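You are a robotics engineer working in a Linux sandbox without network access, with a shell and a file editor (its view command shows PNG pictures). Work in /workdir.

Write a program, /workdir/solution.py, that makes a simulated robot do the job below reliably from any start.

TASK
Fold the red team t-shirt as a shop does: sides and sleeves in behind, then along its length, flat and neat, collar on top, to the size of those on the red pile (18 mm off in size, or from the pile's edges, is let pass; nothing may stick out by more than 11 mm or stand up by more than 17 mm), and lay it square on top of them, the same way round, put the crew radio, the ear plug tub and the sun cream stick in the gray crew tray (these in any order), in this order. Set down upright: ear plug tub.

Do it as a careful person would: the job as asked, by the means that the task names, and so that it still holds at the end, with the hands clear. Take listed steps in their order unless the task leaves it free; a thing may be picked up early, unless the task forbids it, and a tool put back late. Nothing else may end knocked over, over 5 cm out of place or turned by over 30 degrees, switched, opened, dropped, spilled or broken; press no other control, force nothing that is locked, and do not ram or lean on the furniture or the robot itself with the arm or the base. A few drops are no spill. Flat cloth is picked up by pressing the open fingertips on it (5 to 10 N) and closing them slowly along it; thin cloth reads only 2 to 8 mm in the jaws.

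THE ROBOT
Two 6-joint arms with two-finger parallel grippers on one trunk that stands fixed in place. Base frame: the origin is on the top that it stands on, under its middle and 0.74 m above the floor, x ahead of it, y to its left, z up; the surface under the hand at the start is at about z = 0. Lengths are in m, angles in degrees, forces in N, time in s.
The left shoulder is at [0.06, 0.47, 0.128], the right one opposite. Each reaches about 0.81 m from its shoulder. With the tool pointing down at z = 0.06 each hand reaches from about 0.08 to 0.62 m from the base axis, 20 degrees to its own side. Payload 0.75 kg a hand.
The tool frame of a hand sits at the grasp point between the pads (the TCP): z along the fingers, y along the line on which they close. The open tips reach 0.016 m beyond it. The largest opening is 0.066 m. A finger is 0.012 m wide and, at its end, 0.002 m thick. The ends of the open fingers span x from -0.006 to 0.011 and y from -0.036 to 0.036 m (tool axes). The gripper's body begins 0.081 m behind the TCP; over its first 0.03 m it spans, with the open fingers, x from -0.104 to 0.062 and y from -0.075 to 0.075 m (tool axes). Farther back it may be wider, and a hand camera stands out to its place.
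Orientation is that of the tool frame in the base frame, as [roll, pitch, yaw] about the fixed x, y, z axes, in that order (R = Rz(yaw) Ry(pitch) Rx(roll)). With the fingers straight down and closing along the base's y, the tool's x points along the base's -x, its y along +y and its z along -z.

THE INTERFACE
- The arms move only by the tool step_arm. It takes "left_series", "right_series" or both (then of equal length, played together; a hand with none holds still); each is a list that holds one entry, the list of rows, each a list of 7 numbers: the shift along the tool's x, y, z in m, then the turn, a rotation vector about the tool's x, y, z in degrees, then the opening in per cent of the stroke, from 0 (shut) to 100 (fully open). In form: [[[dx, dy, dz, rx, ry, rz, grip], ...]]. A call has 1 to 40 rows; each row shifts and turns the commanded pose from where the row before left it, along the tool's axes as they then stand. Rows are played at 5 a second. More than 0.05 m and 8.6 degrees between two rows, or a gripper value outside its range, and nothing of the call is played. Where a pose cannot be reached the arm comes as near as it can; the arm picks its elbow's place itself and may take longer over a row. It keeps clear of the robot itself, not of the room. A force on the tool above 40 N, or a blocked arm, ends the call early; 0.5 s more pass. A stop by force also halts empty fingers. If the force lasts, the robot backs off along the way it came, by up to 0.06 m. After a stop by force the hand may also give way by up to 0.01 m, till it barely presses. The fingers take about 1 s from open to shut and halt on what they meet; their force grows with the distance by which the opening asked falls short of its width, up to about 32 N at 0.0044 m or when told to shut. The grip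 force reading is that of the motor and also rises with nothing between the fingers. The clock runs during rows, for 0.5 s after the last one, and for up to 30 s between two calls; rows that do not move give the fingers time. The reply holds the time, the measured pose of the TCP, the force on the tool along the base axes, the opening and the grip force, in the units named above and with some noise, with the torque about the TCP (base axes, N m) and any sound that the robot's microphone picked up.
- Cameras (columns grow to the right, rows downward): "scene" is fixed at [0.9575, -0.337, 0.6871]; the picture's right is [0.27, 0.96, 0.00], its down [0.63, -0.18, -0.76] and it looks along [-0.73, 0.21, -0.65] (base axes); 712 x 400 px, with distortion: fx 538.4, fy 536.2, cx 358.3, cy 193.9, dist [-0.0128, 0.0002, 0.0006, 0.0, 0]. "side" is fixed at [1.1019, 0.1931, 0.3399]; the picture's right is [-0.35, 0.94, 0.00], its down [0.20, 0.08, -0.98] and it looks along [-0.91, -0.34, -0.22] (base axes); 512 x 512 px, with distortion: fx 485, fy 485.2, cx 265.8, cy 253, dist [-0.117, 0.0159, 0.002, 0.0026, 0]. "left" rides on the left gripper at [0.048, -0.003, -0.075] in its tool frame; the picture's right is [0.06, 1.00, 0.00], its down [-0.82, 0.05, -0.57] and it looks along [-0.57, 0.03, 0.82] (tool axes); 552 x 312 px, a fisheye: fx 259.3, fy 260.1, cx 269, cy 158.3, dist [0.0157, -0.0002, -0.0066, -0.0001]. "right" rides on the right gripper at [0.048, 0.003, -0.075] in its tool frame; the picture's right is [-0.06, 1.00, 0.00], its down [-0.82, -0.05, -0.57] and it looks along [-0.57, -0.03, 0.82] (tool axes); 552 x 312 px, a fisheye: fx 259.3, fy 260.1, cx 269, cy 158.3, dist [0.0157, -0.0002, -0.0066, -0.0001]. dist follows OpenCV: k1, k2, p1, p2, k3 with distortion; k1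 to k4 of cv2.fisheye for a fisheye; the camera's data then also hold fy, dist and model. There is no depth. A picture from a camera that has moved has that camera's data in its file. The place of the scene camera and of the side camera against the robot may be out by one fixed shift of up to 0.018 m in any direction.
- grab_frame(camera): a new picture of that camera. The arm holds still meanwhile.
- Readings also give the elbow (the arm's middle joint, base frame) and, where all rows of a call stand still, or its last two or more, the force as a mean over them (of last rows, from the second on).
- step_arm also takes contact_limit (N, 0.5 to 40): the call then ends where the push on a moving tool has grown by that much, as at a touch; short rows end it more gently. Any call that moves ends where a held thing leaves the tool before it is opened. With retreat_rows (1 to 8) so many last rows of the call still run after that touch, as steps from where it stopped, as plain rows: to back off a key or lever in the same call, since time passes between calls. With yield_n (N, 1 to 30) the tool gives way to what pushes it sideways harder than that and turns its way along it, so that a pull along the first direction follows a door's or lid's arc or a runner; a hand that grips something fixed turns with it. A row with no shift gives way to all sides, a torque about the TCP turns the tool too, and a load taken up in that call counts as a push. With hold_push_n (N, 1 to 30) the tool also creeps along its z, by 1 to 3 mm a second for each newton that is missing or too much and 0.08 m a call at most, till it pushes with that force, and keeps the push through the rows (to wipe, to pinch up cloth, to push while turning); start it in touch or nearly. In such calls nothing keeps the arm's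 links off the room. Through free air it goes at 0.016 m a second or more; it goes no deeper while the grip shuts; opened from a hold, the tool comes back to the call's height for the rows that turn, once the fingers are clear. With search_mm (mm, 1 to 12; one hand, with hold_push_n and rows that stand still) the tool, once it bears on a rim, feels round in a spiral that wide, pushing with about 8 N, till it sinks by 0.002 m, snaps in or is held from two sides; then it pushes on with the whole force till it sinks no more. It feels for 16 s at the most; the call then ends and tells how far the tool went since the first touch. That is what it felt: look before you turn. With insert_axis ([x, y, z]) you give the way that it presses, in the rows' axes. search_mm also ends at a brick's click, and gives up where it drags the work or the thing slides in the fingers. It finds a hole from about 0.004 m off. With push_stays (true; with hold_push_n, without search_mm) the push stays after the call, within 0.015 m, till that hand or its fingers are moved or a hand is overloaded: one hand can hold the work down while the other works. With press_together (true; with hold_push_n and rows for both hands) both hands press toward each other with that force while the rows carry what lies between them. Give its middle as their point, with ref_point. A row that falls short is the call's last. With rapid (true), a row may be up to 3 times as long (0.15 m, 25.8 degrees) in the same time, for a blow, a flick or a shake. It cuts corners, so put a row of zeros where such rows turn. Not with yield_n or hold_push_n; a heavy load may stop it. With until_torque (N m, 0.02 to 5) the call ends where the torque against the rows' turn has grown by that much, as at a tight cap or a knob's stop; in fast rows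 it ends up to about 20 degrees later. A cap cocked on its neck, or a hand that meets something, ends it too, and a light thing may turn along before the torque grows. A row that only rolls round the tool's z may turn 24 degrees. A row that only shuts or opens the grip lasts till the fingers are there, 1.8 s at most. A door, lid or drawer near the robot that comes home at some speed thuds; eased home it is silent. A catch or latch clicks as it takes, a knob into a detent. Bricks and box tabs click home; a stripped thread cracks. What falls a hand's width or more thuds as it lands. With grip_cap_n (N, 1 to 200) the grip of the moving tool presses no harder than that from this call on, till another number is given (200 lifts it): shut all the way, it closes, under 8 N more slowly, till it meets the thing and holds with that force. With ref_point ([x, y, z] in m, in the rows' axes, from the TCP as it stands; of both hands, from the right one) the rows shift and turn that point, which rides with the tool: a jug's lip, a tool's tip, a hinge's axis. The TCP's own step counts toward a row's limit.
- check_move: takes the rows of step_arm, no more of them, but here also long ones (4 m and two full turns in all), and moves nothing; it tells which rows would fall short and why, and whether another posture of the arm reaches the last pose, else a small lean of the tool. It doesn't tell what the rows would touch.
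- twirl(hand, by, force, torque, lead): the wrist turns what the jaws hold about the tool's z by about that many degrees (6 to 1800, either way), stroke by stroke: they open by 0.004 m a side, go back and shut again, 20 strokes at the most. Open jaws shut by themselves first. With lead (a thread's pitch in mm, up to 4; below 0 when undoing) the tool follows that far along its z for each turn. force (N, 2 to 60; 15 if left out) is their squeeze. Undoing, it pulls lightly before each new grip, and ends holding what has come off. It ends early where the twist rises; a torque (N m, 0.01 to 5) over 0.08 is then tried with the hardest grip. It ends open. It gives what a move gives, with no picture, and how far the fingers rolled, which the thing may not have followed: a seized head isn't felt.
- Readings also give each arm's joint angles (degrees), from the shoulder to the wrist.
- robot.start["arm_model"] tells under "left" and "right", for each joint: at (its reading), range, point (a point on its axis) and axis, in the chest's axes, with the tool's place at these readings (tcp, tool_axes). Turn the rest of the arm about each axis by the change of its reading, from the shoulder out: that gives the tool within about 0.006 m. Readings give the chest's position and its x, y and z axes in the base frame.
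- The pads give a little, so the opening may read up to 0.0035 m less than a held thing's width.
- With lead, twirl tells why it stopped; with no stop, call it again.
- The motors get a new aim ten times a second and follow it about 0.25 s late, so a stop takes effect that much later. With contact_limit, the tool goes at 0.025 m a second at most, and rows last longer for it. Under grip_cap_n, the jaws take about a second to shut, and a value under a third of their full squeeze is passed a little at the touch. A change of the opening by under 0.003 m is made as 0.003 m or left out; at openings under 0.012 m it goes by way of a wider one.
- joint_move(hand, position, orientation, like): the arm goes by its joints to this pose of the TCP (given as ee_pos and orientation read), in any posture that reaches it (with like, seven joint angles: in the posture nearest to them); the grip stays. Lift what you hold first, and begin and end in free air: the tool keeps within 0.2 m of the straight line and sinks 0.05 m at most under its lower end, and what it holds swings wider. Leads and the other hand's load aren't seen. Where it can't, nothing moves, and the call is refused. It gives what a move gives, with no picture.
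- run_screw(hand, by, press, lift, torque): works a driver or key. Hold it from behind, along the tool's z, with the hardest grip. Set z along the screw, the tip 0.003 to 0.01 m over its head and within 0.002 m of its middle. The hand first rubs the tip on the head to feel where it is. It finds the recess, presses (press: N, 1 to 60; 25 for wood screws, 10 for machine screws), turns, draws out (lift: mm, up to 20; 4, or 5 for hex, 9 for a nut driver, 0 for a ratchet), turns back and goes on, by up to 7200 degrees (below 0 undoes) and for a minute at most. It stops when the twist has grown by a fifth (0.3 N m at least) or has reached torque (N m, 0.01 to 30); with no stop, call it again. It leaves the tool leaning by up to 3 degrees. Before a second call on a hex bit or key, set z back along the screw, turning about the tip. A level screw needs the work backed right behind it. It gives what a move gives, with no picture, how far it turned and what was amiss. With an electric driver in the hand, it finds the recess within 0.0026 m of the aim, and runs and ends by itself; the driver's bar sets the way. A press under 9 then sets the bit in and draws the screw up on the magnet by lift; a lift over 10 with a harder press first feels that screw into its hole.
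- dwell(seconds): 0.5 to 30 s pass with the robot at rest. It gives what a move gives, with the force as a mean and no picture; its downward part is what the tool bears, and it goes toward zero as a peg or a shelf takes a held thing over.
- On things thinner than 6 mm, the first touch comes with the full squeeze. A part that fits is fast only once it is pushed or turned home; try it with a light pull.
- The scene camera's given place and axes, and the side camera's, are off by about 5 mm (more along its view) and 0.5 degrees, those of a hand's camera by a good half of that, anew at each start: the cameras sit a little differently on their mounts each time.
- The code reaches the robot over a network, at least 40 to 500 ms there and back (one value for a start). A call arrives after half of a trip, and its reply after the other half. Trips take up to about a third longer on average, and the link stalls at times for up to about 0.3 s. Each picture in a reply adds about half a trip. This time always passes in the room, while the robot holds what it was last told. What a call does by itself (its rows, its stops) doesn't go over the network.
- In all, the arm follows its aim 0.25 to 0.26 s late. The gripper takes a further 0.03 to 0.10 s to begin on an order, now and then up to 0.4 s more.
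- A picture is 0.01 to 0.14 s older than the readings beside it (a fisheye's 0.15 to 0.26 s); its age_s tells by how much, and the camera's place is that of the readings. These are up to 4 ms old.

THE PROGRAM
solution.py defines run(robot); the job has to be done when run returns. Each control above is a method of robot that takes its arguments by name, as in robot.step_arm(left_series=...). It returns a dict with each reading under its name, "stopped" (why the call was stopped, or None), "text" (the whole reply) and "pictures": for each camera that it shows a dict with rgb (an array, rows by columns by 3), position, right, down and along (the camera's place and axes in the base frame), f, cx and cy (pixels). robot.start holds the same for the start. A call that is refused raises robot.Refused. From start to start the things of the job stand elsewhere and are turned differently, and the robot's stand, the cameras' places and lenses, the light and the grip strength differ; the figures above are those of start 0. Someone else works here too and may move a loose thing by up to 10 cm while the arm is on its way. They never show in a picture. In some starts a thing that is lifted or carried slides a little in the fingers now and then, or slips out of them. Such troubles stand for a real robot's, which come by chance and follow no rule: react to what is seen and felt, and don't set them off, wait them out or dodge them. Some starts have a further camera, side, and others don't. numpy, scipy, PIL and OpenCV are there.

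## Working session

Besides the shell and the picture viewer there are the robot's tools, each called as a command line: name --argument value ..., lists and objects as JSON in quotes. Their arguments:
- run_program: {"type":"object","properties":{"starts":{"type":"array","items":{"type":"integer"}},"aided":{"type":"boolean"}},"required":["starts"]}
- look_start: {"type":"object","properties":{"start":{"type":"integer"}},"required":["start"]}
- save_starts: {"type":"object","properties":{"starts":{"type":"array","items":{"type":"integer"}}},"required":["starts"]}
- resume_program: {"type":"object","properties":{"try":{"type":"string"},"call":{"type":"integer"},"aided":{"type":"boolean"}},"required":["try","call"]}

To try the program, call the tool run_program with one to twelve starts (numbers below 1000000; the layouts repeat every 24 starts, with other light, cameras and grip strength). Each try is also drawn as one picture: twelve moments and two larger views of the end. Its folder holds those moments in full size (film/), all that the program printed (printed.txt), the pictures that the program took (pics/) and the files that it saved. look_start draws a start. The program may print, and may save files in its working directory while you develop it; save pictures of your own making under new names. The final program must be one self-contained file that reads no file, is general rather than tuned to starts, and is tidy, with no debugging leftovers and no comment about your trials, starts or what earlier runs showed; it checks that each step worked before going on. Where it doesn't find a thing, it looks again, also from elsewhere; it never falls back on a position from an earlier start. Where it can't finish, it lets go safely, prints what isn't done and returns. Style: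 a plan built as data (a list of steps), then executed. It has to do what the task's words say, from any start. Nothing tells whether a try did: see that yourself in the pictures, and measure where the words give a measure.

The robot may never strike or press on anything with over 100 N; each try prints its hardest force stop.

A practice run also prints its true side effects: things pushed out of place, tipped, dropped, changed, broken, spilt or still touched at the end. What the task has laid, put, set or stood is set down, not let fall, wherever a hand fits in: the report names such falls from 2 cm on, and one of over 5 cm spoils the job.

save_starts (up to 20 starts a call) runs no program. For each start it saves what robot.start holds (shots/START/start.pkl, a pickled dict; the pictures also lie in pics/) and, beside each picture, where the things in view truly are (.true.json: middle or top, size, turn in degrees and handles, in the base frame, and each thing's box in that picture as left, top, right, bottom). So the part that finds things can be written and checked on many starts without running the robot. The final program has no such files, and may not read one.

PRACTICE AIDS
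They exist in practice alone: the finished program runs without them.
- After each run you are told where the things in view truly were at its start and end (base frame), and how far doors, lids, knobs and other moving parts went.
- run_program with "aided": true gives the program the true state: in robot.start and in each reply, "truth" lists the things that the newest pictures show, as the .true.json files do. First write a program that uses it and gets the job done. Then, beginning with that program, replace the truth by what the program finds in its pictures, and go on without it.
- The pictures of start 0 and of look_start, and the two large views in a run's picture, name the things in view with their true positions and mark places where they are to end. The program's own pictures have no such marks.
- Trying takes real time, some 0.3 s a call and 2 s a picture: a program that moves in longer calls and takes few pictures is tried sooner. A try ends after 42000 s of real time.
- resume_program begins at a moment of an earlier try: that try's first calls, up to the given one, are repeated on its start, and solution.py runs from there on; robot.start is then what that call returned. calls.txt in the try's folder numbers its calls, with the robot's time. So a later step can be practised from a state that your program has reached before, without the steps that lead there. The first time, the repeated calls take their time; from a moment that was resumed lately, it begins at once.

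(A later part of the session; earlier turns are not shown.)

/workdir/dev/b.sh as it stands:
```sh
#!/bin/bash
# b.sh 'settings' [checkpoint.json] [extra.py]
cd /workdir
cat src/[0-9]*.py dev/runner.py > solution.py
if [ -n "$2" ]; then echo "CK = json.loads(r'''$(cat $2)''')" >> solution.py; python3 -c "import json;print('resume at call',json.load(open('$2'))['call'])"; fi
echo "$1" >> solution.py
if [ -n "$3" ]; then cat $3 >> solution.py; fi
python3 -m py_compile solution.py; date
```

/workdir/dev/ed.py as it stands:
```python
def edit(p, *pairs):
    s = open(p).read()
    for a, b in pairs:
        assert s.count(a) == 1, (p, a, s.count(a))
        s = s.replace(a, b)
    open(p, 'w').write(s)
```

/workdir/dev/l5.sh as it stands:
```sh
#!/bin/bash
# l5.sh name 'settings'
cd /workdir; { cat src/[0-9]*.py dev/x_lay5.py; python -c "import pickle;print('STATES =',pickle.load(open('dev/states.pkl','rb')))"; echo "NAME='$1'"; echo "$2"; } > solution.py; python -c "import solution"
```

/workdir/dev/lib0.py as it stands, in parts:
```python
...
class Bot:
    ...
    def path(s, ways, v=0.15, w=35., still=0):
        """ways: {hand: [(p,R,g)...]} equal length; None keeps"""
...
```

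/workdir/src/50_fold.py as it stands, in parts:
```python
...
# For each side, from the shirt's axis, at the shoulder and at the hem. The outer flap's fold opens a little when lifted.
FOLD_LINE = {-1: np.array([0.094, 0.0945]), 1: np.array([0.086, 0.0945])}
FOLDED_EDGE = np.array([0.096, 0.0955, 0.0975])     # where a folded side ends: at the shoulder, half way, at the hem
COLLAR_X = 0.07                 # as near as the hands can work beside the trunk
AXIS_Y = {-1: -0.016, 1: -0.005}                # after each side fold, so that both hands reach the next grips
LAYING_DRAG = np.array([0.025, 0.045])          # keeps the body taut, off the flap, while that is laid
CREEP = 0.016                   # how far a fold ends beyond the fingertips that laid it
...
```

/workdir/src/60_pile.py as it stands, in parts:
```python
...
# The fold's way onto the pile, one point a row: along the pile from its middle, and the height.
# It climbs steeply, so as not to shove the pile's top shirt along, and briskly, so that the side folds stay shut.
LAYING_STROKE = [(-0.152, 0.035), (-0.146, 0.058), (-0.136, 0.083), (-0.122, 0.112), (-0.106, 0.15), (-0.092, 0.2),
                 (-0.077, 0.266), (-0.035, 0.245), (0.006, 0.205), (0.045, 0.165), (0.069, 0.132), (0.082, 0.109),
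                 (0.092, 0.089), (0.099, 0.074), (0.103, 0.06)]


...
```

resume_program --try "112_start171" --call 137 --aided true

```text
start 171: the program ran to its end; ended at 245 s after 7 calls; force stops 0; side effects: te pile was pushed out of place; te pile was pushed out of place; picture: runs/120_start171/film.png
truly, at the start (base frame, m): red team t-shirt middle [0.321, 0.1, 0.002], its own corners (two of the hem, then the upper outer ends) [[0.581, -0.082, 0.002], [0.581, 0.282, 0.003], [0.194, 0.374, 0.003], [0.194, -0.174, 0.003]], the middle of its top edge [0.097, 0.1, 0.002], 100% lying open; crew radio middle [0.499, -0.222, 0.015], turned 85.0 degrees; gray crew tray top [0.335, -0.3, 0.004], turned 90.0 degrees; ear plug tub middle [0.527, -0.3, 0.023], turned 117.0 degrees; sun cream stick middle [0.49, -0.369, 0.035], turned 118.0 degrees; gray crew tray middle [0.335, -0.3, 0.015], turned 90.0 degrees
truly, at the end (base frame, m): red team t-shirt middle [0.484, 0.059, 0.049], its own corners (two of the hem, then the upper outer ends) [[0.375, 0.025, 0.028], [0.367, 0.106, 0.028], [0.447, -0.01, 0.057], [0.436, 0.081, 0.048]], the middle of its top edge [0.369, 0.049, 0.026], 27% lying open; crew radio middle [0.499, -0.222, 0.015], turned 85.0 degrees; gray crew tray top [0.335, -0.3, 0.004], turned 90.0 degrees; ear plug tub middle [0.527, -0.3, 0.023], turned 117.0 degrees; sun cream stick middle [0.49, -0.369, 0.035], turned 118.0 degrees; folded team t-shirt middle [0.469, 0.057, 0.01], turned 94.0 degrees; folded team t-shirt middle [0.545, 0.049, 0.031], turned 90.0 degrees; gray crew tray middle [0.335, -0.3, 0.015], turned 90.0 degrees
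```

```bash
cd /workdir && dev/l5.sh mid2 'PATH=[(-152,35),(-143,62),(-128,98),(-108,140),(-82,190),(-58,235),(-10,212),(40,168),(72,125),(90,92),(99,74),(103,60)]'
```

```text
(no output)
```

resume_program --try "112_start171" --call 137 --aided true

```text
start 171: the program ran to its end; ended at 244 s after 7 calls; force stops 0; side effects: te pile was pushed out of place; picture: runs/121_start171/film.png
truly, at the start (base frame, m): red team t-shirt middle [0.321, 0.1, 0.002], its own corners (two of the hem, then the upper outer ends) [[0.581, -0.082, 0.002], [0.581, 0.282, 0.003], [0.194, 0.374, 0.003], [0.194, -0.174, 0.003]], the middle of its top edge [0.097, 0.1, 0.002], 100% lying open; crew radio middle [0.499, -0.222, 0.015], turned 85.0 degrees; gray crew tray top [0.335, -0.3, 0.004], turned 90.0 degrees; ear plug tub middle [0.527, -0.3, 0.023], turned 117.0 degrees; sun cream stick middle [0.49, -0.369, 0.035], turned 118.0 degrees; gray crew tray middle [0.335, -0.3, 0.015], turned 90.0 degrees
truly, at the end (base frame, m): red team t-shirt middle [0.485, 0.058, 0.052], its own corners (two of the hem, then the upper outer ends) [[0.369, 0.024, 0.048], [0.363, 0.108, 0.05], [0.446, -0.01, 0.055], [0.439, 0.079, 0.046]], the middle of its top edge [0.364, 0.049, 0.048], 28% lying open; crew radio middle [0.499, -0.222, 0.015], turned 85.0 degrees; gray crew tray top [0.335, -0.3, 0.004], turned 90.0 degrees; ear plug tub middle [0.527, -0.3, 0.023], turned 117.0 degrees; sun cream stick middle [0.49, -0.369, 0.035], turned 118.0 degrees; folded team t-shirt middle [0.485, 0.055, 0.031], turned 96.0 degrees; folded team t-shirt middle [0.469, 0.057, 0.01], turned 94.0 degrees; gray crew tray middle [0.335, -0.3, 0.015], turned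 90.0 degrees
```

resume_program --try "099_start278" --call 128 --aided true

```text
start 278: the program ran to its end; ended at 253 s after 7 calls; force stops 0; side effects: te pile was pushed out of place; picture: runs/122_start278/film.png
truly, at the start (base frame, m): red team t-shirt middle [0.321, 0.0, 0.002], its own corners (two of the hem, then the upper outer ends) [[0.581, -0.182, 0.002], [0.581, 0.182, 0.003], [0.194, 0.274, 0.003], [0.194, -0.274, 0.003]], the middle of its top edge [0.097, 0.0, 0.002], 100% lying open; crew radio middle [0.389, -0.239, 0.015], turned 91.0 degrees; gray crew tray top [0.335, -0.4, 0.004], turned 90.0 degrees; ear plug tub middle [0.55, -0.398, 0.023], turned 118.0 degrees; sun cream stick middle [0.525, -0.329, 0.035], turned 122.0 degrees; folded team t-shirt middle [0.361, 0.419, 0.031], turned 107.0 degrees; folded team t-shirt middle [0.363, 0.41, 0.01], turned 105.0 degrees; gray crew tray middle [0.335, -0.4, 0.015], turned 90.0 degrees
truly, at the end (base frame, m): red team t-shirt middle [0.471, -0.011, 0.052], its own corners (two of the hem, then the upper outer ends) [[0.347, -0.068, 0.046], [0.347, 0.015, 0.052], [0.422, -0.06, 0.054], [0.435, 0.038, 0.052]], the middle of its top edge [0.356, 0.01, 0.055], 29% lying open; crew radio middle [0.389, -0.239, 0.015], turned 91.0 degrees; gray crew tray top [0.335, -0.4, 0.004], turned 90.0 degrees; ear plug tub middle [0.55, -0.398, 0.023], turned 118.0 degrees; sun cream stick middle [0.525, -0.329, 0.035], turned 122.0 degrees; folded team t-shirt middle [0.474, -0.009, 0.031], turned 90.0 degrees; folded team t-shirt middle [0.471, -0.009, 0.01], turned 90.0 degrees; gray crew tray middle [0.335, -0.4, 0.015], turned 90.0 degrees
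```

```bash
cd /workdir && export OMP_NUM_THREADS=1 && python dev/l5.py 120 121 122
```

```text
120 171 lowA t4.7 grip[7.0,6.0,6.9,6.6] L[117,115,0] R[104,100,0] w221 slide[70,-16] top0.07 neck[-176,0] hem,slv[[-170,-24],[-178,57],[-98,-59],[-109,32]]
121 171 mid2 t3.3 grip[7.0,6.0,6.9,6.5] L[124,108,99] R[105,98,97] w229 slide[11,-5] top0.072 neck[-121,7] hem,slv[[-119,-19],[-116,65],[-46,-61],[-43,29]]
122 278 mid2 t3.6 grip[5.9,4.8,6.2,5.0] L[114,106,93] R[111,108,100] w225 slide[0,0] top0.072 neck[-118,19] hem,slv[[-127,-59],[-127,24],[-52,-51],[-39,47]]
```

```bash
cd /workdir
python - <<'EOF'
import sys; sys.path.insert(0,'dev')
from ed import edit
edit('src/60_pile.py',
("""# It climbs steeply, so as not to shove the pile's top shirt along, and briskly, so that the side folds stay shut.
LAYING_STROKE = [(-0.152, 0.035), (-0.146, 0.058), (-0.136, 0.083), (-0.122, 0.112), (-0.106, 0.15), (-0.092, 0.2),
                 (-0.077, 0.266), (-0.035, 0.245), (0.006, 0.205), (0.045, 0.165), (0.069, 0.132), (0.082, 0.109),
                 (0.092, 0.089), (0.099, 0.074), (0.103, 0.06)]
""","""# A flatter climb shoves the pile's top shirt along, and a steeper one lets the side folds fall open.
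LAYING_STROKE = [(-0.152, 0.035), (-0.143, 0.062), (-0.128, 0.098), (-0.108, 0.14), (-0.083, 0.19), (-0.06, 0.237),
                 (-0.01, 0.212), (0.04, 0.168), (0.072, 0.125), (0.09, 0.092), (0.099, 0.074), (0.103, 0.06)]
"""))
edit('src/50_fold.py',
("FOLD_LINE = {-1: np.array([0.094, 0.0945]), 1: np.array([0.086, 0.0945])}","FOLD_LINE = {-1: np.array([0.095, 0.0955]), 1: np.array([0.087, 0.0955])}"),
("FOLDED_EDGE = np.array([0.096, 0.0955, 0.0975])     # where","FOLDED_EDGE = np.array([0.097, 0.0965, 0.0985])     # where"),
("AXIS_Y = {-1: -0.016, 1: -0.005}                # after","AXIS_Y = {-1: -0.016, 1: -0.005}                    # after"),
("LAYING_DRAG = np.array([0.025, 0.045])          # keeps","LAYING_DRAG = np.array([0.025, 0.045])              # keeps"))
EOF
dev/b.sh "STOP='smooth'; SIDES=()"
```

```text
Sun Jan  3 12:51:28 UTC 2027
```

run_program --starts '[133,156,171,223,190,218,278,281,160,146,195,221]' --aided true

```text
start 133: the program ran to its end; ended at 270 s after 159 calls; force stops 0; side effects: te pile was pushed out of place; picture: runs/123_start133/film.png
truly, at the start (base frame, m): red team t-shirt middle [0.371, 0.05, 0.002], its own corners (two of the hem, then the upper outer ends) [[0.631, -0.132, 0.002], [0.631, 0.232, 0.003], [0.244, 0.324, 0.003], [0.244, -0.224, 0.003]], the middle of its top edge [0.147, 0.05, 0.002], 100% lying open; crew radio middle [0.547, -0.202, 0.015], turned 97.0 degrees; gray crew tray top [0.385, -0.35, 0.004], turned 90.0 degrees; ear plug tub middle [0.565, -0.281, 0.023], turned 67.0 degrees; sun cream stick middle [0.557, -0.417, 0.035], turned 105.0 degrees; gray crew tray middle [0.385, -0.35, 0.015], turned 90.0 degrees
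truly, at the end (base frame, m): red team t-shirt middle [0.479, 0.024, 0.052], its own corners (two of the hem, then the upper outer ends) [[0.357, -0.01, 0.052], [0.357, 0.068, 0.051], [0.443, -0.047, 0.056], [0.448, 0.088, 0.051]], the middle of its top edge [0.362, 0.027, 0.051], 27% lying open; crew radio middle [0.547, -0.202, 0.015], turned 97.0 degrees; gray crew tray top [0.385, -0.35, 0.004], turned 90.0 degrees; ear plug tub middle [0.565, -0.281, 0.023], turned 67.0 degrees; sun cream stick middle [0.557, -0.417, 0.035], turned 105.0 degrees; gray crew tray middle [0.385, -0.35, 0.015], turned 90.0 degrees

start 156: the program ran to its end; ended at 273 s after 158 calls; force stops 0; side effects: te pile was pushed out of place; picture: runs/123_start156/film.png
truly, at the start (base frame, m): red team t-shirt middle [0.321, 0.05, 0.002], its own corners (two of the hem, then the upper outer ends) [[0.581, -0.132, 0.002], [0.581, 0.232, 0.003], [0.194, 0.324, 0.003], [0.194, -0.224, 0.003]], the middle of its top edge [0.097, 0.05, 0.002], 100% lying open; crew radio middle [0.506, -0.24, 0.015], turned 97.0 degrees; gray crew tray top [0.335, -0.35, 0.004], turned 90.0 degrees; ear plug tub middle [0.471, -0.339, 0.023], turned 81.0 degrees; sun cream stick middle [0.522, -0.433, 0.035], turned 108.0 degrees; folded team t-shirt middle [0.402, 0.454, 0.031], turned 88.0 degrees; folded team t-shirt middle [0.404, 0.453, 0.01], turned 85.0 degrees; gray crew tray middle [0.335, -0.35, 0.015], turned 90.0 degrees
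truly, at the end (base frame, m): red team t-shirt middle [0.481, 0.031, 0.052], its own corners (two of the hem, then the upper outer ends) [[0.356, -0.025, 0.052], [0.356, 0.091, 0.051], [0.433, -0.012, 0.053], [0.445, 0.082, 0.051]], the middle of its top edge [0.367, 0.033, 0.049], 29% lying open; crew radio middle [0.506, -0.24, 0.015], turned 97.0 degrees; gray crew tray top [0.335, -0.35, 0.004], turned 90.0 degrees; ear plug tub middle [0.471, -0.339, 0.023], turned 81.0 degrees; sun cream stick middle [0.522, -0.433, 0.035], turned 108.0 degrees; gray crew tray middle [0.335, -0.35, 0.015], turned 90.0 degrees

start 171: the program ran to its end; ended at 270 s after 158 calls; force stops 0; side effects: te pile was pushed out of place; picture: runs/123_start171/film.png
truly, at the start (base frame, m): red team t-shirt middle [0.321, 0.1, 0.002], its own corners (two of the hem, then the upper outer ends) [[0.581, -0.082, 0.002], [0.581, 0.282, 0.003], [0.194, 0.374, 0.003], [0.194, -0.174, 0.003]], the middle of its top edge [0.097, 0.1, 0.002], 100% lying open; crew radio middle [0.499, -0.222, 0.015], turned 85.0 degrees; gray crew tray top [0.335, -0.3, 0.004], turned 90.0 degrees; ear plug tub middle [0.527, -0.3, 0.023], turned 117.0 degrees; sun cream stick middle [0.49, -0.369, 0.035], turned 118.0 degrees; gray crew tray middle [0.335, -0.3, 0.015], turned 90.0 degrees
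truly, at the end (base frame, m): red team t-shirt middle [0.496, 0.039, 0.052], its own corners (two of the hem, then the upper outer ends) [[0.365, 0.003, 0.044], [0.37, 0.083, 0.051], [0.455, -0.02, 0.055], [0.45, 0.075, 0.05]], the middle of its top edge [0.386, 0.033, 0.048], 29% lying open; crew radio middle [0.499, -0.222, 0.015], turned 85.0 degrees; gray crew tray top [0.335, -0.3, 0.004], turned 90.0 degrees; ear plug tub middle [0.527, -0.3, 0.023], turned 117.0 degrees; sun cream stick middle [0.49, -0.369, 0.035], turned 118.0 degrees; gray crew tray middle [0.335, -0.3, 0.015], turned 90.0 degrees

start 223: the program ran to its end; ended at 260 s after 164 calls; force stops 0; side effects: te pile was pushed out of place; picture: runs/123_start223/film.png
truly, at the start (base frame, m): red team t-shirt middle [0.371, 0.05, 0.002], its own corners (two of the hem, then the upper outer ends) [[0.631, -0.132, 0.002], [0.631, 0.232, 0.003], [0.244, 0.324, 0.003], [0.244, -0.224, 0.003]], the middle of its top edge [0.147, 0.05, 0.002], 100% lying open; crew radio middle [0.572, -0.248, 0.015], turned 88.0 degrees; gray crew tray top [0.385, -0.35, 0.004], turned 90.0 degrees; ear plug tub middle [0.521, -0.332, 0.023], turned 91.0 degrees; sun cream stick middle [0.578, -0.406, 0.035], turned 102.0 degrees; folded team t-shirt middle [0.373, 0.471, 0.031], turned 110.0 degrees; folded team t-shirt middle [0.375, 0.464, 0.01], turned 108.0 degrees; gray crew tray middle [0.385, -0.35, 0.015], turned 90.0 degrees
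truly, at the end (base frame, m): red team t-shirt middle [0.484, 0.048, 0.052], its own corners (two of the hem, then the upper outer ends) [[0.36, 0.017, 0.052], [0.36, 0.081, 0.053], [0.446, -0.015, 0.055], [0.44, 0.092, 0.051]], the middle of its top edge [0.371, 0.048, 0.05], 26% lying open; crew radio middle [0.572, -0.248, 0.015], turned 88.0 degrees; gray crew tray top [0.385, -0.35, 0.004], turned 90.0 degrees; ear plug tub middle [0.521, -0.332, 0.023], turned 91.0 degrees; sun cream stick middle [0.578, -0.406, 0.035], turned 102.0 degrees; gray crew tray middle [0.385, -0.35, 0.015], turned 90.0 degrees

start 190: the program ran to its end; ended at 275 s after 167 calls; force stops 0; side effects: te pile was pushed out of place; picture: runs/123_start190/film.png
truly, at the start (base frame, m): red team t-shirt middle [0.371, 0.05, 0.002], its own corners (two of the hem, then the upper outer ends) [[0.631, -0.132, 0.002], [0.631, 0.232, 0.003], [0.244, 0.324, 0.003], [0.244, -0.224, 0.003]], the middle of its top edge [0.147, 0.05, 0.002], 100% lying open; crew radio middle [0.521, -0.218, 0.015], turned 91.0 degrees; gray crew tray top [0.385, -0.35, 0.004], turned 90.0 degrees; ear plug tub middle [0.531, -0.315, 0.023], turned 84.0 degrees; sun cream stick middle [0.542, -0.429, 0.035], turned 81.0 degrees; gray crew tray middle [0.385, -0.35, 0.015], turned 90.0 degrees
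truly, at the end (base frame, m): red team t-shirt middle [0.497, 0.033, 0.052], its own corners (two of the hem, then the upper outer ends) [[0.373, -0.014, 0.052], [0.371, 0.073, 0.051], [0.456, -0.035, 0.055], [0.461, 0.085, 0.051]], the middle of its top edge [0.385, 0.027, 0.048], 27% lying open; crew radio middle [0.521, -0.218, 0.015], turned 91.0 degrees; gray crew tray top [0.385, -0.35, 0.004], turned 90.0 degrees; ear plug tub middle [0.531, -0.315, 0.023], turned 84.0 degrees; sun cream stick middle [0.542, -0.429, 0.035], turned 81.0 degrees; gray crew tray middle [0.385, -0.35, 0.015], turned 90.0 degrees

start 218: the program ran to its end; ended at 261 s after 158 calls; force stops 0; side effects: te pile was pushed out of place; picture: runs/123_start218/film.png
truly, at the start (base frame, m): red team t-shirt middle [0.321, 0.0, 0.002], its own corners (two of the hem, then the upper outer ends) [[0.581, -0.182, 0.002], [0.581, 0.182, 0.003], [0.194, 0.274, 0.003], [0.194, -0.274, 0.003]], the middle of its top edge [0.097, 0.0, 0.002], 100% lying open; crew radio middle [0.384, -0.236, 0.015], turned 80.0 degrees; gray crew tray top [0.335, -0.4, 0.004], turned 90.0 degrees; ear plug tub middle [0.477, -0.397, 0.023], turned 66.0 degrees; sun cream stick middle [0.53, -0.316, 0.035], turned 85.0 degrees; gray crew tray middle [0.335, -0.4, 0.015], turned 90.0 degrees
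truly, at the end (base frame, m): red team t-shirt middle [0.49, -0.008, 0.052], its own corners (two of the hem, then the upper outer ends) [[0.366, -0.051, 0.049], [0.381, 0.034, 0.049], [0.45, -0.075, 0.055], [0.456, 0.042, 0.053]], the middle of its top edge [0.374, 0.005, 0.049], 28% lying open; crew radio middle [0.384, -0.236, 0.015], turned 80.0 degrees; gray crew tray top [0.335, -0.4, 0.004], turned 90.0 degrees; ear plug tub middle [0.477, -0.397, 0.023], turned 66.0 degrees; sun cream stick middle [0.53, -0.316, 0.035], turned 85.0 degrees; gray crew tray middle [0.335, -0.4, 0.015], turned 90.0 degrees

start 278: the program ran to its end; ended at 285 s after 161 calls; force stops 0; side effects: te pile was pushed out of place; picture: runs/123_start278/film.png
truly, at the start (base frame, m): red team t-shirt middle [0.321, 0.0, 0.002], its own corners (two of the hem, then the upper outer ends) [[0.581, -0.182, 0.002], [0.581, 0.182, 0.003], [0.194, 0.274, 0.003], [0.194, -0.274, 0.003]], the middle of its top edge [0.097, 0.0, 0.002], 100% lying open; crew radio middle [0.389, -0.239, 0.015], turned 91.0 degrees; gray crew tray top [0.335, -0.4, 0.004], turned 90.0 degrees; ear plug tub middle [0.55, -0.398, 0.023], turned 118.0 degrees; sun cream stick middle [0.525, -0.329, 0.035], turned 122.0 degrees; folded team t-shirt middle [0.361, 0.419, 0.031], turned 107.0 degrees; folded team t-shirt middle [0.363, 0.41, 0.01], turned 105.0 degrees; gray crew tray middle [0.335, -0.4, 0.015], turned 90.0 degrees
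truly, at the end (base frame, m): red team t-shirt middle [0.474, -0.012, 0.052], its own corners (two of the hem, then the upper outer ends) [[0.342, -0.066, 0.043], [0.344, 0.008, 0.046], [0.433, -0.059, 0.062], [0.445, 0.041, 0.05]], the middle of its top edge [0.368, 0.02, 0.053], 29% lying open; crew radio middle [0.389, -0.239, 0.015], turned 91.0 degrees; gray crew tray top [0.335, -0.4, 0.004], turned 90.0 degrees; ear plug tub middle [0.55, -0.398, 0.023], turned 118.0 degrees; sun cream stick middle [0.525, -0.329, 0.035], turned 122.0 degrees; gray crew tray middle [0.335, -0.4, 0.015], turned 90.0 degrees

start 281: the program ran to its end; ended at 284 s after 161 calls; force stops 0; side effects: te pile was pushed out of place; picture: runs/123_start281/film.png
truly, at the start (base frame, m): red team t-shirt middle [0.321, 0.05, 0.002], its own corners (two of the hem, then the upper outer ends) [[0.581, -0.132, 0.002], [0.581, 0.232, 0.003], [0.194, 0.324, 0.003], [0.194, -0.224, 0.003]], the middle of its top edge [0.097, 0.05, 0.002], 100% lying open; crew radio middle [0.422, -0.208, 0.015], turned 80.0 degrees; gray crew tray top [0.335, -0.35, 0.004], turned 90.0 degrees; ear plug tub middle [0.53, -0.242, 0.023], turned 66.0 degrees; sun cream stick middle [0.476, -0.404, 0.035], turned 100.0 degrees; folded team t-shirt middle [0.35, 0.502, 0.031], turned 109.0 degrees; folded team t-shirt middle [0.352, 0.493, 0.01], turned 106.0 degrees; gray crew tray middle [0.335, -0.35, 0.015], turned 90.0 degrees
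truly, at the end (base frame, m): red team t-shirt middle [0.492, 0.039, 0.052], its own corners (two of the hem, then the upper outer ends) [[0.364, 0.018, 0.054], [0.369, 0.081, 0.051], [0.453, -0.025, 0.056], [0.452, 0.091, 0.051]], the middle of its top edge [0.378, 0.038, 0.052], 28% lying open; crew radio middle [0.422, -0.208, 0.015], turned 80.0 degrees; gray crew tray top [0.335, -0.35, 0.004], turned 90.0 degrees; ear plug tub middle [0.53, -0.242, 0.023], turned 66.0 degrees; sun cream stick middle [0.476, -0.404, 0.035], turned 100.0 degrees; gray crew tray middle [0.335, -0.35, 0.015], turned 90.0 degrees

start 160: the program ran to its end; ended at 261 s after 164 calls; force stops 0; side effects: te pile was pushed out of place; picture: runs/123_start160/film.png
truly, at the start (base frame, m): red team t-shirt middle [0.321, 0.05, 0.002], its own corners (two of the hem, then the upper outer ends) [[0.581, -0.132, 0.002], [0.581, 0.232, 0.003], [0.194, 0.324, 0.003], [0.194, -0.224, 0.003]], the middle of its top edge [0.097, 0.05, 0.002], 100% lying open; crew radio middle [0.372, -0.196, 0.015], turned 69.0 degrees; gray crew tray top [0.335, -0.35, 0.004], turned 90.0 degrees; ear plug tub middle [0.492, -0.316, 0.023], turned 80.0 degrees; sun cream stick middle [0.476, -0.453, 0.035], turned 111.0 degrees; gray crew tray middle [0.335, -0.35, 0.015], turned 90.0 degrees
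truly, at the end (base frame, m): red team t-shirt middle [0.482, 0.038, 0.052], its own corners (two of the hem, then the upper outer ends) [[0.358, -0.008, 0.049], [0.349, 0.07, 0.052], [0.44, -0.024, 0.055], [0.448, 0.084, 0.05]], the middle of its top edge [0.376, 0.021, 0.049], 28% lying open; crew radio middle [0.372, -0.196, 0.015], turned 69.0 degrees; gray crew tray top [0.335, -0.35, 0.004], turned 90.0 degrees; ear plug tub middle [0.492, -0.316, 0.023], turned 80.0 degrees; sun cream stick middle [0.476, -0.453, 0.035], turned 111.0 degrees; gray crew tray middle [0.335, -0.35, 0.015], turned 90.0 degrees

start 146: the program ran to its end; ended at 283 s after 158 calls; force stops 0; side effects: te pile was pushed out of place; picture: runs/123_start146/film.png
truly, at the start (base frame, m): red team t-shirt middle [0.321, 0.0, 0.002], its own corners (two of the hem, then the upper outer ends) [[0.581, -0.182, 0.002], [0.581, 0.182, 0.003], [0.194, 0.274, 0.003], [0.194, -0.274, 0.003]], the middle of its top edge [0.097, 0.0, 0.002], 100% lying open; crew radio middle [0.384, -0.236, 0.015], turned 80.0 degrees; gray crew tray top [0.335, -0.4, 0.004], turned 90.0 degrees; ear plug tub middle [0.477, -0.397, 0.023], turned 66.0 degrees; sun cream stick middle [0.53, -0.316, 0.035], turned 85.0 degrees; folded team t-shirt middle [0.406, 0.4, 0.031], turned 89.0 degrees; folded team t-shirt middle [0.409, 0.398, 0.01], turned 87.0 degrees; gray crew tray middle [0.335, -0.4, 0.015], turned 90.0 degrees
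truly, at the end (base frame, m): red team t-shirt middle [0.487, -0.008, 0.053], its own corners (two of the hem, then the upper outer ends) [[0.36, -0.058, 0.051], [0.363, 0.032, 0.054], [0.439, -0.065, 0.059], [0.455, 0.06, 0.051]], the middle of its top edge [0.371, 0.006, 0.05], 27% lying open; crew radio middle [0.384, -0.236, 0.015], turned 80.0 degrees; gray crew tray top [0.335, -0.4, 0.004], turned 90.0 degrees; ear plug tub middle [0.477, -0.397, 0.023], turned 66.0 degrees; sun cream stick middle [0.53, -0.316, 0.035], turned 85.0 degrees; gray crew tray middle [0.335, -0.4, 0.015], turned 90.0 degrees

start 195: the program ran to its end; ended at 253 s after 158 calls; force stops 0; side effects: te pile was pushed out of place; picture: runs/123_start195/film.png
truly, at the start (base frame, m): red team t-shirt middle [0.321, 0.1, 0.002], its own corners (two of the hem, then the upper outer ends) [[0.581, -0.082, 0.002], [0.581, 0.282, 0.003], [0.194, 0.374, 0.003], [0.194, -0.174, 0.003]], the middle of its top edge [0.097, 0.1, 0.002], 100% lying open; crew radio middle [0.499, -0.222, 0.015], turned 85.0 degrees; gray crew tray top [0.335, -0.3, 0.004], turned 90.0 degrees; ear plug tub middle [0.527, -0.3, 0.023], turned 117.0 degrees; sun cream stick middle [0.49, -0.369, 0.035], turned 118.0 degrees; folded team t-shirt middle [0.407, 0.472, 0.031], turned 89.0 degrees; folded team t-shirt middle [0.41, 0.47, 0.01], turned 86.0 degrees; gray crew tray middle [0.335, -0.3, 0.015], turned 90.0 degrees
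truly, at the end (base frame, m): red team t-shirt middle [0.483, 0.025, 0.053], its own corners (two of the hem, then the upper outer ends) [[0.352, 0.007, 0.05], [0.361, 0.066, 0.057], [0.447, -0.053, 0.064], [0.456, 0.091, 0.051]], the middle of its top edge [0.37, 0.032, 0.053], 26% lying open; crew radio middle [0.499, -0.222, 0.015], turned 85.0 degrees; gray crew tray top [0.335, -0.3, 0.004], turned 90.0 degrees; ear plug tub middle [0.527, -0.3, 0.023], turned 117.0 degrees; sun cream stick middle [0.49, -0.369, 0.035], turned 118.0 degrees; gray crew tray middle [0.335, -0.3, 0.015], turned 90.0 degrees

start 221: the program ran to its end; ended at 313 s after 164 calls; force stops 0; side effects: te pile was pushed out of place; picture: runs/123_start221/film.png
truly, at the start (base frame, m): red team t-shirt middle [0.321, 0.05, 0.002], its own corners (two of the hem, then the upper outer ends) [[0.581, -0.132, 0.002], [0.581, 0.232, 0.003], [0.194, 0.324, 0.003], [0.194, -0.224, 0.003]], the middle of its top edge [0.097, 0.05, 0.002], 100% lying open; crew radio middle [0.503, -0.244, 0.015], turned 109.0 degrees; gray crew tray top [0.335, -0.35, 0.004], turned 90.0 degrees; ear plug tub middle [0.556, -0.337, 0.023], turned 82.0 degrees; sun cream stick middle [0.512, -0.41, 0.035], turned 86.0 degrees; folded team t-shirt middle [0.386, 0.475, 0.031], turned 94.0 degrees; folded team t-shirt middle [0.386, 0.469, 0.01], turned 92.0 degrees; gray crew tray middle [0.335, -0.35, 0.015], turned 90.0 degrees
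truly, at the end (base frame, m): red team t-shirt middle [0.508, 0.03, 0.051], its own corners (two of the hem, then the upper outer ends) [[0.374, -0.016, 0.05], [0.386, 0.08, 0.052], [0.456, -0.02, 0.057], [0.474, 0.07, 0.05]], the middle of its top edge [0.399, 0.038, 0.047], 29% lying open; crew radio middle [0.503, -0.244, 0.015], turned 109.0 degrees; gray crew tray top [0.335, -0.35, 0.004], turned 90.0 degrees; ear plug tub middle [0.556, -0.337, 0.023], turned 82.0 degrees; sun cream stick middle [0.512, -0.41, 0.035], turned 86.0 degrees; gray crew tray middle [0.335, -0.35, 0.015], turned 90.0 degrees
```

```bash
cd /workdir && export OMP_NUM_THREADS=1 && python dev/l6.py 123; cat runs/123*/printed.txt
```

```text
123/133 L[106,102,92] R[106,101,97] w212/203 slide[0,0] low0 top72 neck[-107,-3] hem[-111,-113] | up-lo[0,-3],0 yaw-2 neck[-371,7] hem[-185,-187]
123/146 L[109,105,95] R[104,101,95] w213/206 slide[0,0] low0 top73 neck[-102,15] hem[-112,-111] | up-lo[1,-2],1 yaw-1 neck[-361,7] hem[-179,-191]
123/156 L[114,103,91] R[116,107,103] w230/210 slide[0,0] low0 top70 neck[-107,-4] hem[-117,-119] | up-lo[1,-2],1 yaw-1 neck[-358,4] hem[-197,-202]
123/160 L[103,100,86] R[125,114,104] w228/214 slide[0,0] low0 top72 neck[-103,-18] hem[-123,-127] | up-lo[4,1],1 yaw3 neck[-367,13] hem[-193,-195]
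123/171 L[116,111,98] R[113,108,100] w229/219 slide[4,2] low0 top75 neck[-104,1] hem[-127,-117] | up-lo[2,0],2 yaw3 neck[-378,26] hem[-206,-202]
123/190 L[112,107,96] R[107,100,92] w219/207 slide[0,0] low0 top71 neck[-102,-2] hem[-116,-115] | up-lo[2,0],1 yaw2 neck[-377,19] hem[-202,-201]
123/195 L[108,105,89] R[102,97,88] w210/202 slide[0,0] low0 top72 neck[-104,-1] hem[-120,-116] | up-lo[1,-5],1 yaw-4 neck[-361,-10] hem[-175,-184]
123/218 L[109,105,95] R[104,103,99] w213/208 slide[14,0] low1 top72 neck[-105,12] hem[-113,-98] | up-lo[2,-2],0 yaw0 neck[-368,8] hem[-185,-204]
123/221 L[119,113,103] R[113,105,100] w232/218 slide[0,0] low0 top72 neck[-92,6] hem[-116,-106] | up-lo[-1,-3],0 yaw-1 neck[-376,7] hem[-199,-210]
123/223 L[112,105,93] R[102,96,93] w214/201 slide[0,0] low0 top70 neck[-103,8] hem[-116,-111] | up-lo[3,2],1 yaw4 neck[-373,13] hem[-182,-179]
123/278 L[123,111,93] R[114,108,96] w237/219 slide[7,5] low4 top71 neck[-102,25] hem[-125,-126] | up-lo[1,-3],0 yaw-2 neck[-361,-17] hem[-176,-185]
123/281 L[112,106,98] R[108,101,95] w220/207 slide[0,0] low0 top70 neck[-106,-2] hem[-120,-115] | up-lo[-1,-1],0 yaw0 neck[-381,5] hem[-199,-201]
```

View /workdir/view/a.png

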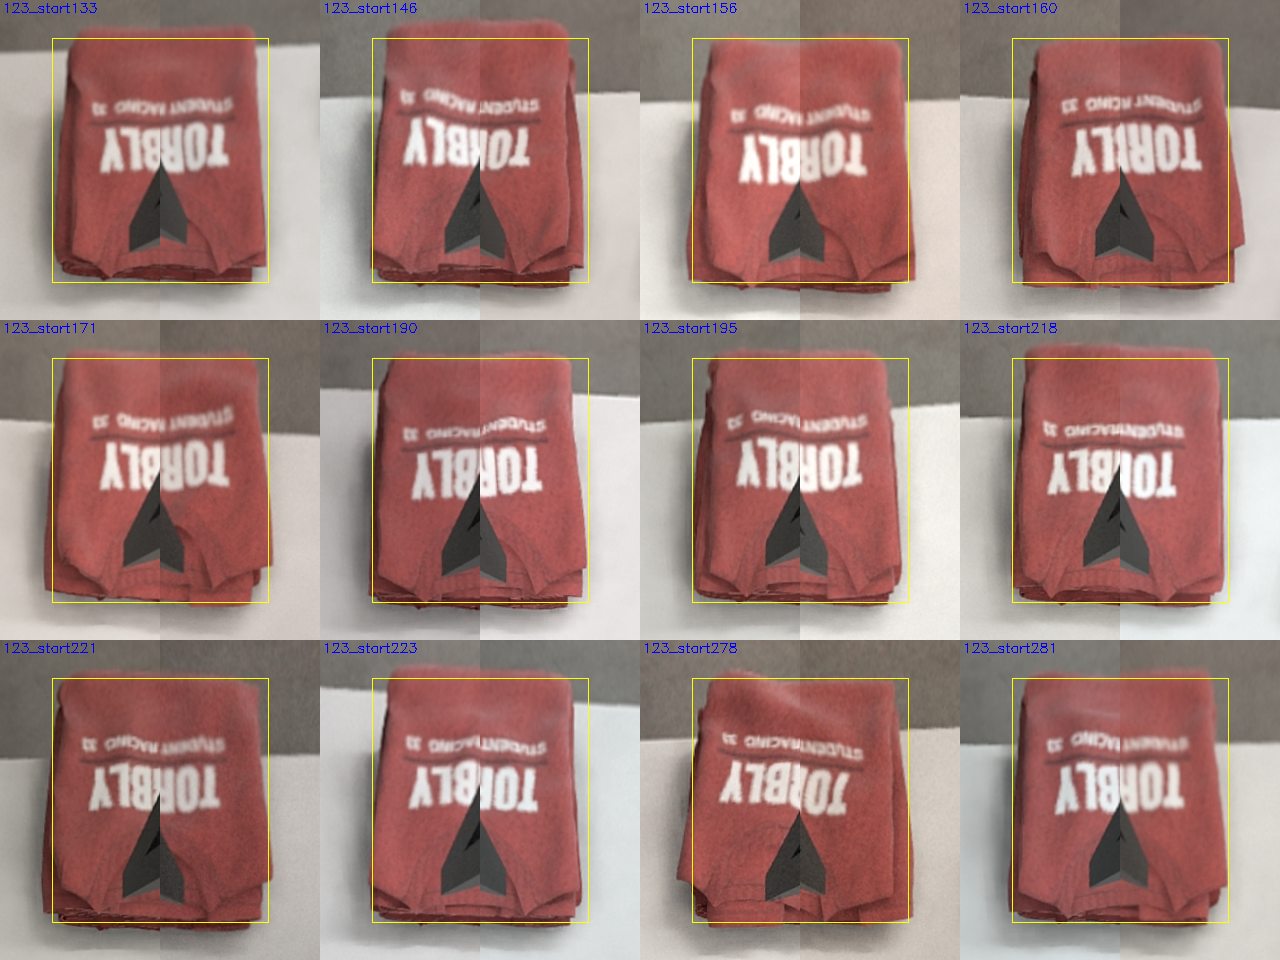

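```bash
cd /workdir && sed -n '/^@dataclass/,$p' src/40_calibrate.py | sed -n 1,110p; grep -v "^   [a-z_<]* #" runs/123_start278/log.txt | sed -n '/== left/,$p' | grep -v "PUSH\|pile\|radio\|tray\|tub\|stick\|guess" | cut -c1-260
```

```text
@dataclass
class Shirt:
    """The shirt on a level, with its frame between the collar's tips.

    edges holds for each side that is folded in (1 left, -1 right) how far its fold lies
    from the frame's axis at the shoulder, half way down and at the far end.
    """
    frame: Frame
    length: float = SHIRT_LENGTH
    edges: dict = field(default_factory=dict)
    skew: float = 0.0
    level: float = 0.0

    def stations(self):
        return np.linspace(SHOULDER_U, self.length, 3)

    def edge(self, side, u):
        return np.interp(u, self.stations(), self.edges[side])

    def own_outline(self):
        doubled = self.length < 0.75 * SHIRT_LENGTH
        halves = []
        for side in (1, -1):
            half = prism(HALF_PATTERN, CLOTH_Z, CLOTH_Z)
            if side in self.edges:
                top = FOLD_HEIGHT * (2 if doubled else 1) - 0.006
                half = np.vstack([half[:5], prism(np.c_[self.stations(), self.edges[side]], 0.006, top)])
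            half[-1, 0] = self.length + side * self.skew
            halves.append(half * [1, side, 1, 1] + [0, 0, self.level, self.level])
        return np.vstack([halves[0], halves[1][:0:-1]])

    def outline(self):
        return placed(self.own_outline(), self.frame)

    def values(self):
        return np.concatenate([astuple(self.frame), [self.length, self.skew], *self.edges.values()])

    def with_values(self, values):
        return replace(self, frame=Frame(*values[:3]), length=values[3], skew=values[4],
                       edges=dict(zip(self.edges, values[5:].reshape(-1, 3))))

    def centred(self):
        """The same shirt with its axis midway between two side folds."""
        if len(self.edges) < 2:
            return self
        line = np.polyfit(self.stations(), (self.edges[1] - self.edges[-1]) / 2, 1)
        frame = Frame(*self.frame.at(0, line[1])[:2], self.frame.yaw + np.degrees(line[0]))
        edges = {side: edge - side * np.polyval(line, self.stations()) for side, edge in self.edges.items()}
        return replace(self, frame=frame, edges=edges, skew=self.skew + line[0] * self.edges[1][-1])


def fit_shirt(views, guess):
    """Fit the place and the folds of a shirt. The fit's values are that shirt."""
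    spread = [0.02, 0.02, 4, 0.02, 0.004] + [0.008] * 3 * len(guess.edges)
    fit = fit_outline(views, RED, lambda values: guess.with_values(values).outline(), guess.values(), spread)
    return fit._replace(values=guess.with_values(fit.values).centred())


def find_shirt(job, expected):
    """Look at the shirt from both sides, and from elsewhere if need be, and note how it lies."""
    rig, views = job.rig, []
    for shift, height, yaw in ((0, 0.22, 90), (-0.08, 0.26, 50), (0.06, 0.18, 100)):
        poses = {}
        for hand, arm in rig.arms.items():
            v = 0.06 + (expected.edges[arm.side][1] if arm.side in expected.edges else BODY_HALF_WIDTH)
            poses[hand] = Pose(expected.frame.at(expected.length / 2 + shift, arm.side * v, height),
                               tool_axes(expected.frame.yaw - arm.side * yaw, 8), STROKE)
        views += look_from(rig, poses)
        fit = fit_shirt(views, expected)
        if fit.seen < 0.6:
            yaws = expected.frame.yaw + np.arange(-20, 21, 4)
            frame, _ = match_outline(views, RED, expected.own_outline(), yaws, [placed(PILE_OUTLINE, job.pile)])
            fit = fit_shirt(views, replace(expected, frame=frame))
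        if fit.seen >= 0.6:
            job.shirt = fit.values
            return job.shirt
    raise Failed("the shirt does not have the outline that it should have")


# ---------------------------------------------------------------- calibration on the open shirt

# Looks for the left hand, mirrored for the right: u, v, height, yaw, lean, roll.
SEARCH_LOOKS = [(0.20, 0.18, 0.24, -20, -10, 0), (0.34, 0.24, 0.26, -60, -5, 0), (0.20, 0.36, 0.28, 0, -10, 0)]
CALIBRATION_LOOKS = [(0.10, 0.14, 0.22, 0, -15, 0), (0.16, 0.20, 0.13, 35, 0, 0), (0.05, 0.06, 0.08, 0, 0, 0),
                     (0.16, 0.16, 0.12, -40, 0, 22), (0.26, 0.20, 0.17, -85, 0, 0), (0.36, 0.22, 0.10, -110, 10, 0),
                     (0.38, 0.16, 0.09, -20, 15, -20), (0.30, 0.14, 0.18, 10, 5, 0)]


def look_with_each_hand(rig, frame, looks):
    views = []
    for hand, arm in rig.arms.items():
        for u, v, z, yaw, lean, roll in looks:
            axes = tool_axes(frame.yaw + yaw * arm.side, lean, roll * arm.side)
            views += look_from(rig, {hand: Pose(frame.at(u, v * arm.side, z), axes, STROKE)})
        rig.park([hand])
    return views


def calibrate(rig, views, rough):
    """Fit the open shirt's frame and the errors of both arms and the scene camera to the shirt's outline."""
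    count, pattern = len(Arm.ERROR_SPREAD), Shirt(rough).own_outline()[:, :2]
    share = {"left": slice(3, 3 + count), "right": slice(3 + count, 3 + 2 * count), "scene": slice(3 + 2 * count, None)}
    edges = [(view, view.rays(view.edge(RED)[0][::4])) for view in views]

    def residuals_for(x):
        pairs = []
        for view, rays in edges:
            errors = x[share[view.camera]]
            distances = side_distances(Frame(*x[:3]).to_own(view.on_level(rays, CLOTH_Z, errors)), pattern)
            keep = (distances.min(1) < 0.04) & (rays @ view.place(errors)[1][2] < -0.35)
== left t=98 real=413 call=63
   match (80,-70,1.0) 0.88
   shirt fit   (83,-17,2.3) len 495 skew -0 -1:[93, 93, 99] 1:[95, 90, 100] misfit 1.5 seen 0.94 [view 4]
   TRUE shirt corners [[567, 101, 11], [101, 77, 9], [111, -107, 12], [577, -100, 9]] own [[581, -35, 2], [575, 29, 1], [185, -86, 7], [199, 45, 1]] neck [99, -17, 2] top 0.022
   TRUE folded team t-shirt [361, 419, 31] 107.0 0
   TRUE folded team t-shirt [363, 410, 10] 105.0 0
== length t=126 real=743 call=78
   match (90,-20,2.3) 0.76
   STOP 84 step_arm stopped in row 9 (left hand): the held thing left the tool; the commanded pose is now the measured one | time_s: 136.2 left_ee_pos: [0.3363, 0.067, 0.025] left_orientation: [-177.6, 35.1, 96.5] left_ft_force: [-1.0, 0.1, 2.6] left_wrist_tor
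   shirt fit   (93,-11,0.7) len 244 skew -1 -1:[91, 101, 92] 1:[91, 102, 92] misfit 1.3 seen 0.96 [view 4]
   TRUE shirt corners [[332, 81, 14], [113, 79, 12], [117, -105, 10], [339, -97, 12]] own [[292, -33, 2], [285, 14, 1], [196, -86, 13], [207, 46, 19]] neck [108, -13, 2] top 0.041
   TRUE folded team t-shirt [361, 419, 31] 107.0 0
   TRUE folded team t-shirt [363, 410, 10] 105.0 0
== fetch t=155 real=1210 call=95
   TRUE shirt corners [[332, 81, 14], [113, 79, 12], [117, -105, 10], [339, -97, 12]] own [[292, -33, 2], [285, 14, 1], [196, -86, 13], [207, 46, 19]] neck [108, -13, 2] top 0.041
   TRUE folded team t-shirt [469, -9, 31] 88.0 0
   TRUE folded team t-shirt [468, -6, 10] 88.0 0
== lay t=232 real=1285 call=130
   shirt fit   (92,-19,3.0) len 242 skew 2 -1:[84, 100, 91] 1:[81, 105, 89] misfit 2.2 seen 0.82 [view 1]
   match (105,-20,3.0) 0.65
   shirt fit   (333,-8,-0.3) len 240 skew 2 -1:[111, 107, 93] 1:[107, 115, 89] misfit 1.5 seen 0.85 [view 6]
   TRUE shirt corners [[351, 82, 33], [351, -119, 39], [580, -104, 49], [594, 74, 51]] own [[342, -65, 45], [345, 8, 46], [433, -59, 61], [444, 42, 50]] neck [368, 21, 53] top 0.074
   TRUE folded team t-shirt [476, -4, 31] 88.0 0
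   TRUE folded team t-shirt [472, -4, 10] 88.0 0
== smooth t=262 real=1556 call=148
   shirt fit   (333,-8,-0.7) len 241 skew 5 -1:[111, 107, 94] 1:[108, 115, 90] misfit 1.6 seen 0.87 [view 1]
   TRUE shirt corners [[351, 82, 33], [351, -119, 39], [574, -110, 60], [593, 75, 54]] own [[342, -66, 43], [344, 8, 46], [433, -59, 62], [445, 41, 50]] neck [368, 20, 53] top 0.071
   TRUE folded team t-shirt [476, -4, 31] 88.0 0
   TRUE folded team t-shirt [472, -4, 10] 88.0 0
== end t=284 real=1607 call=161
```

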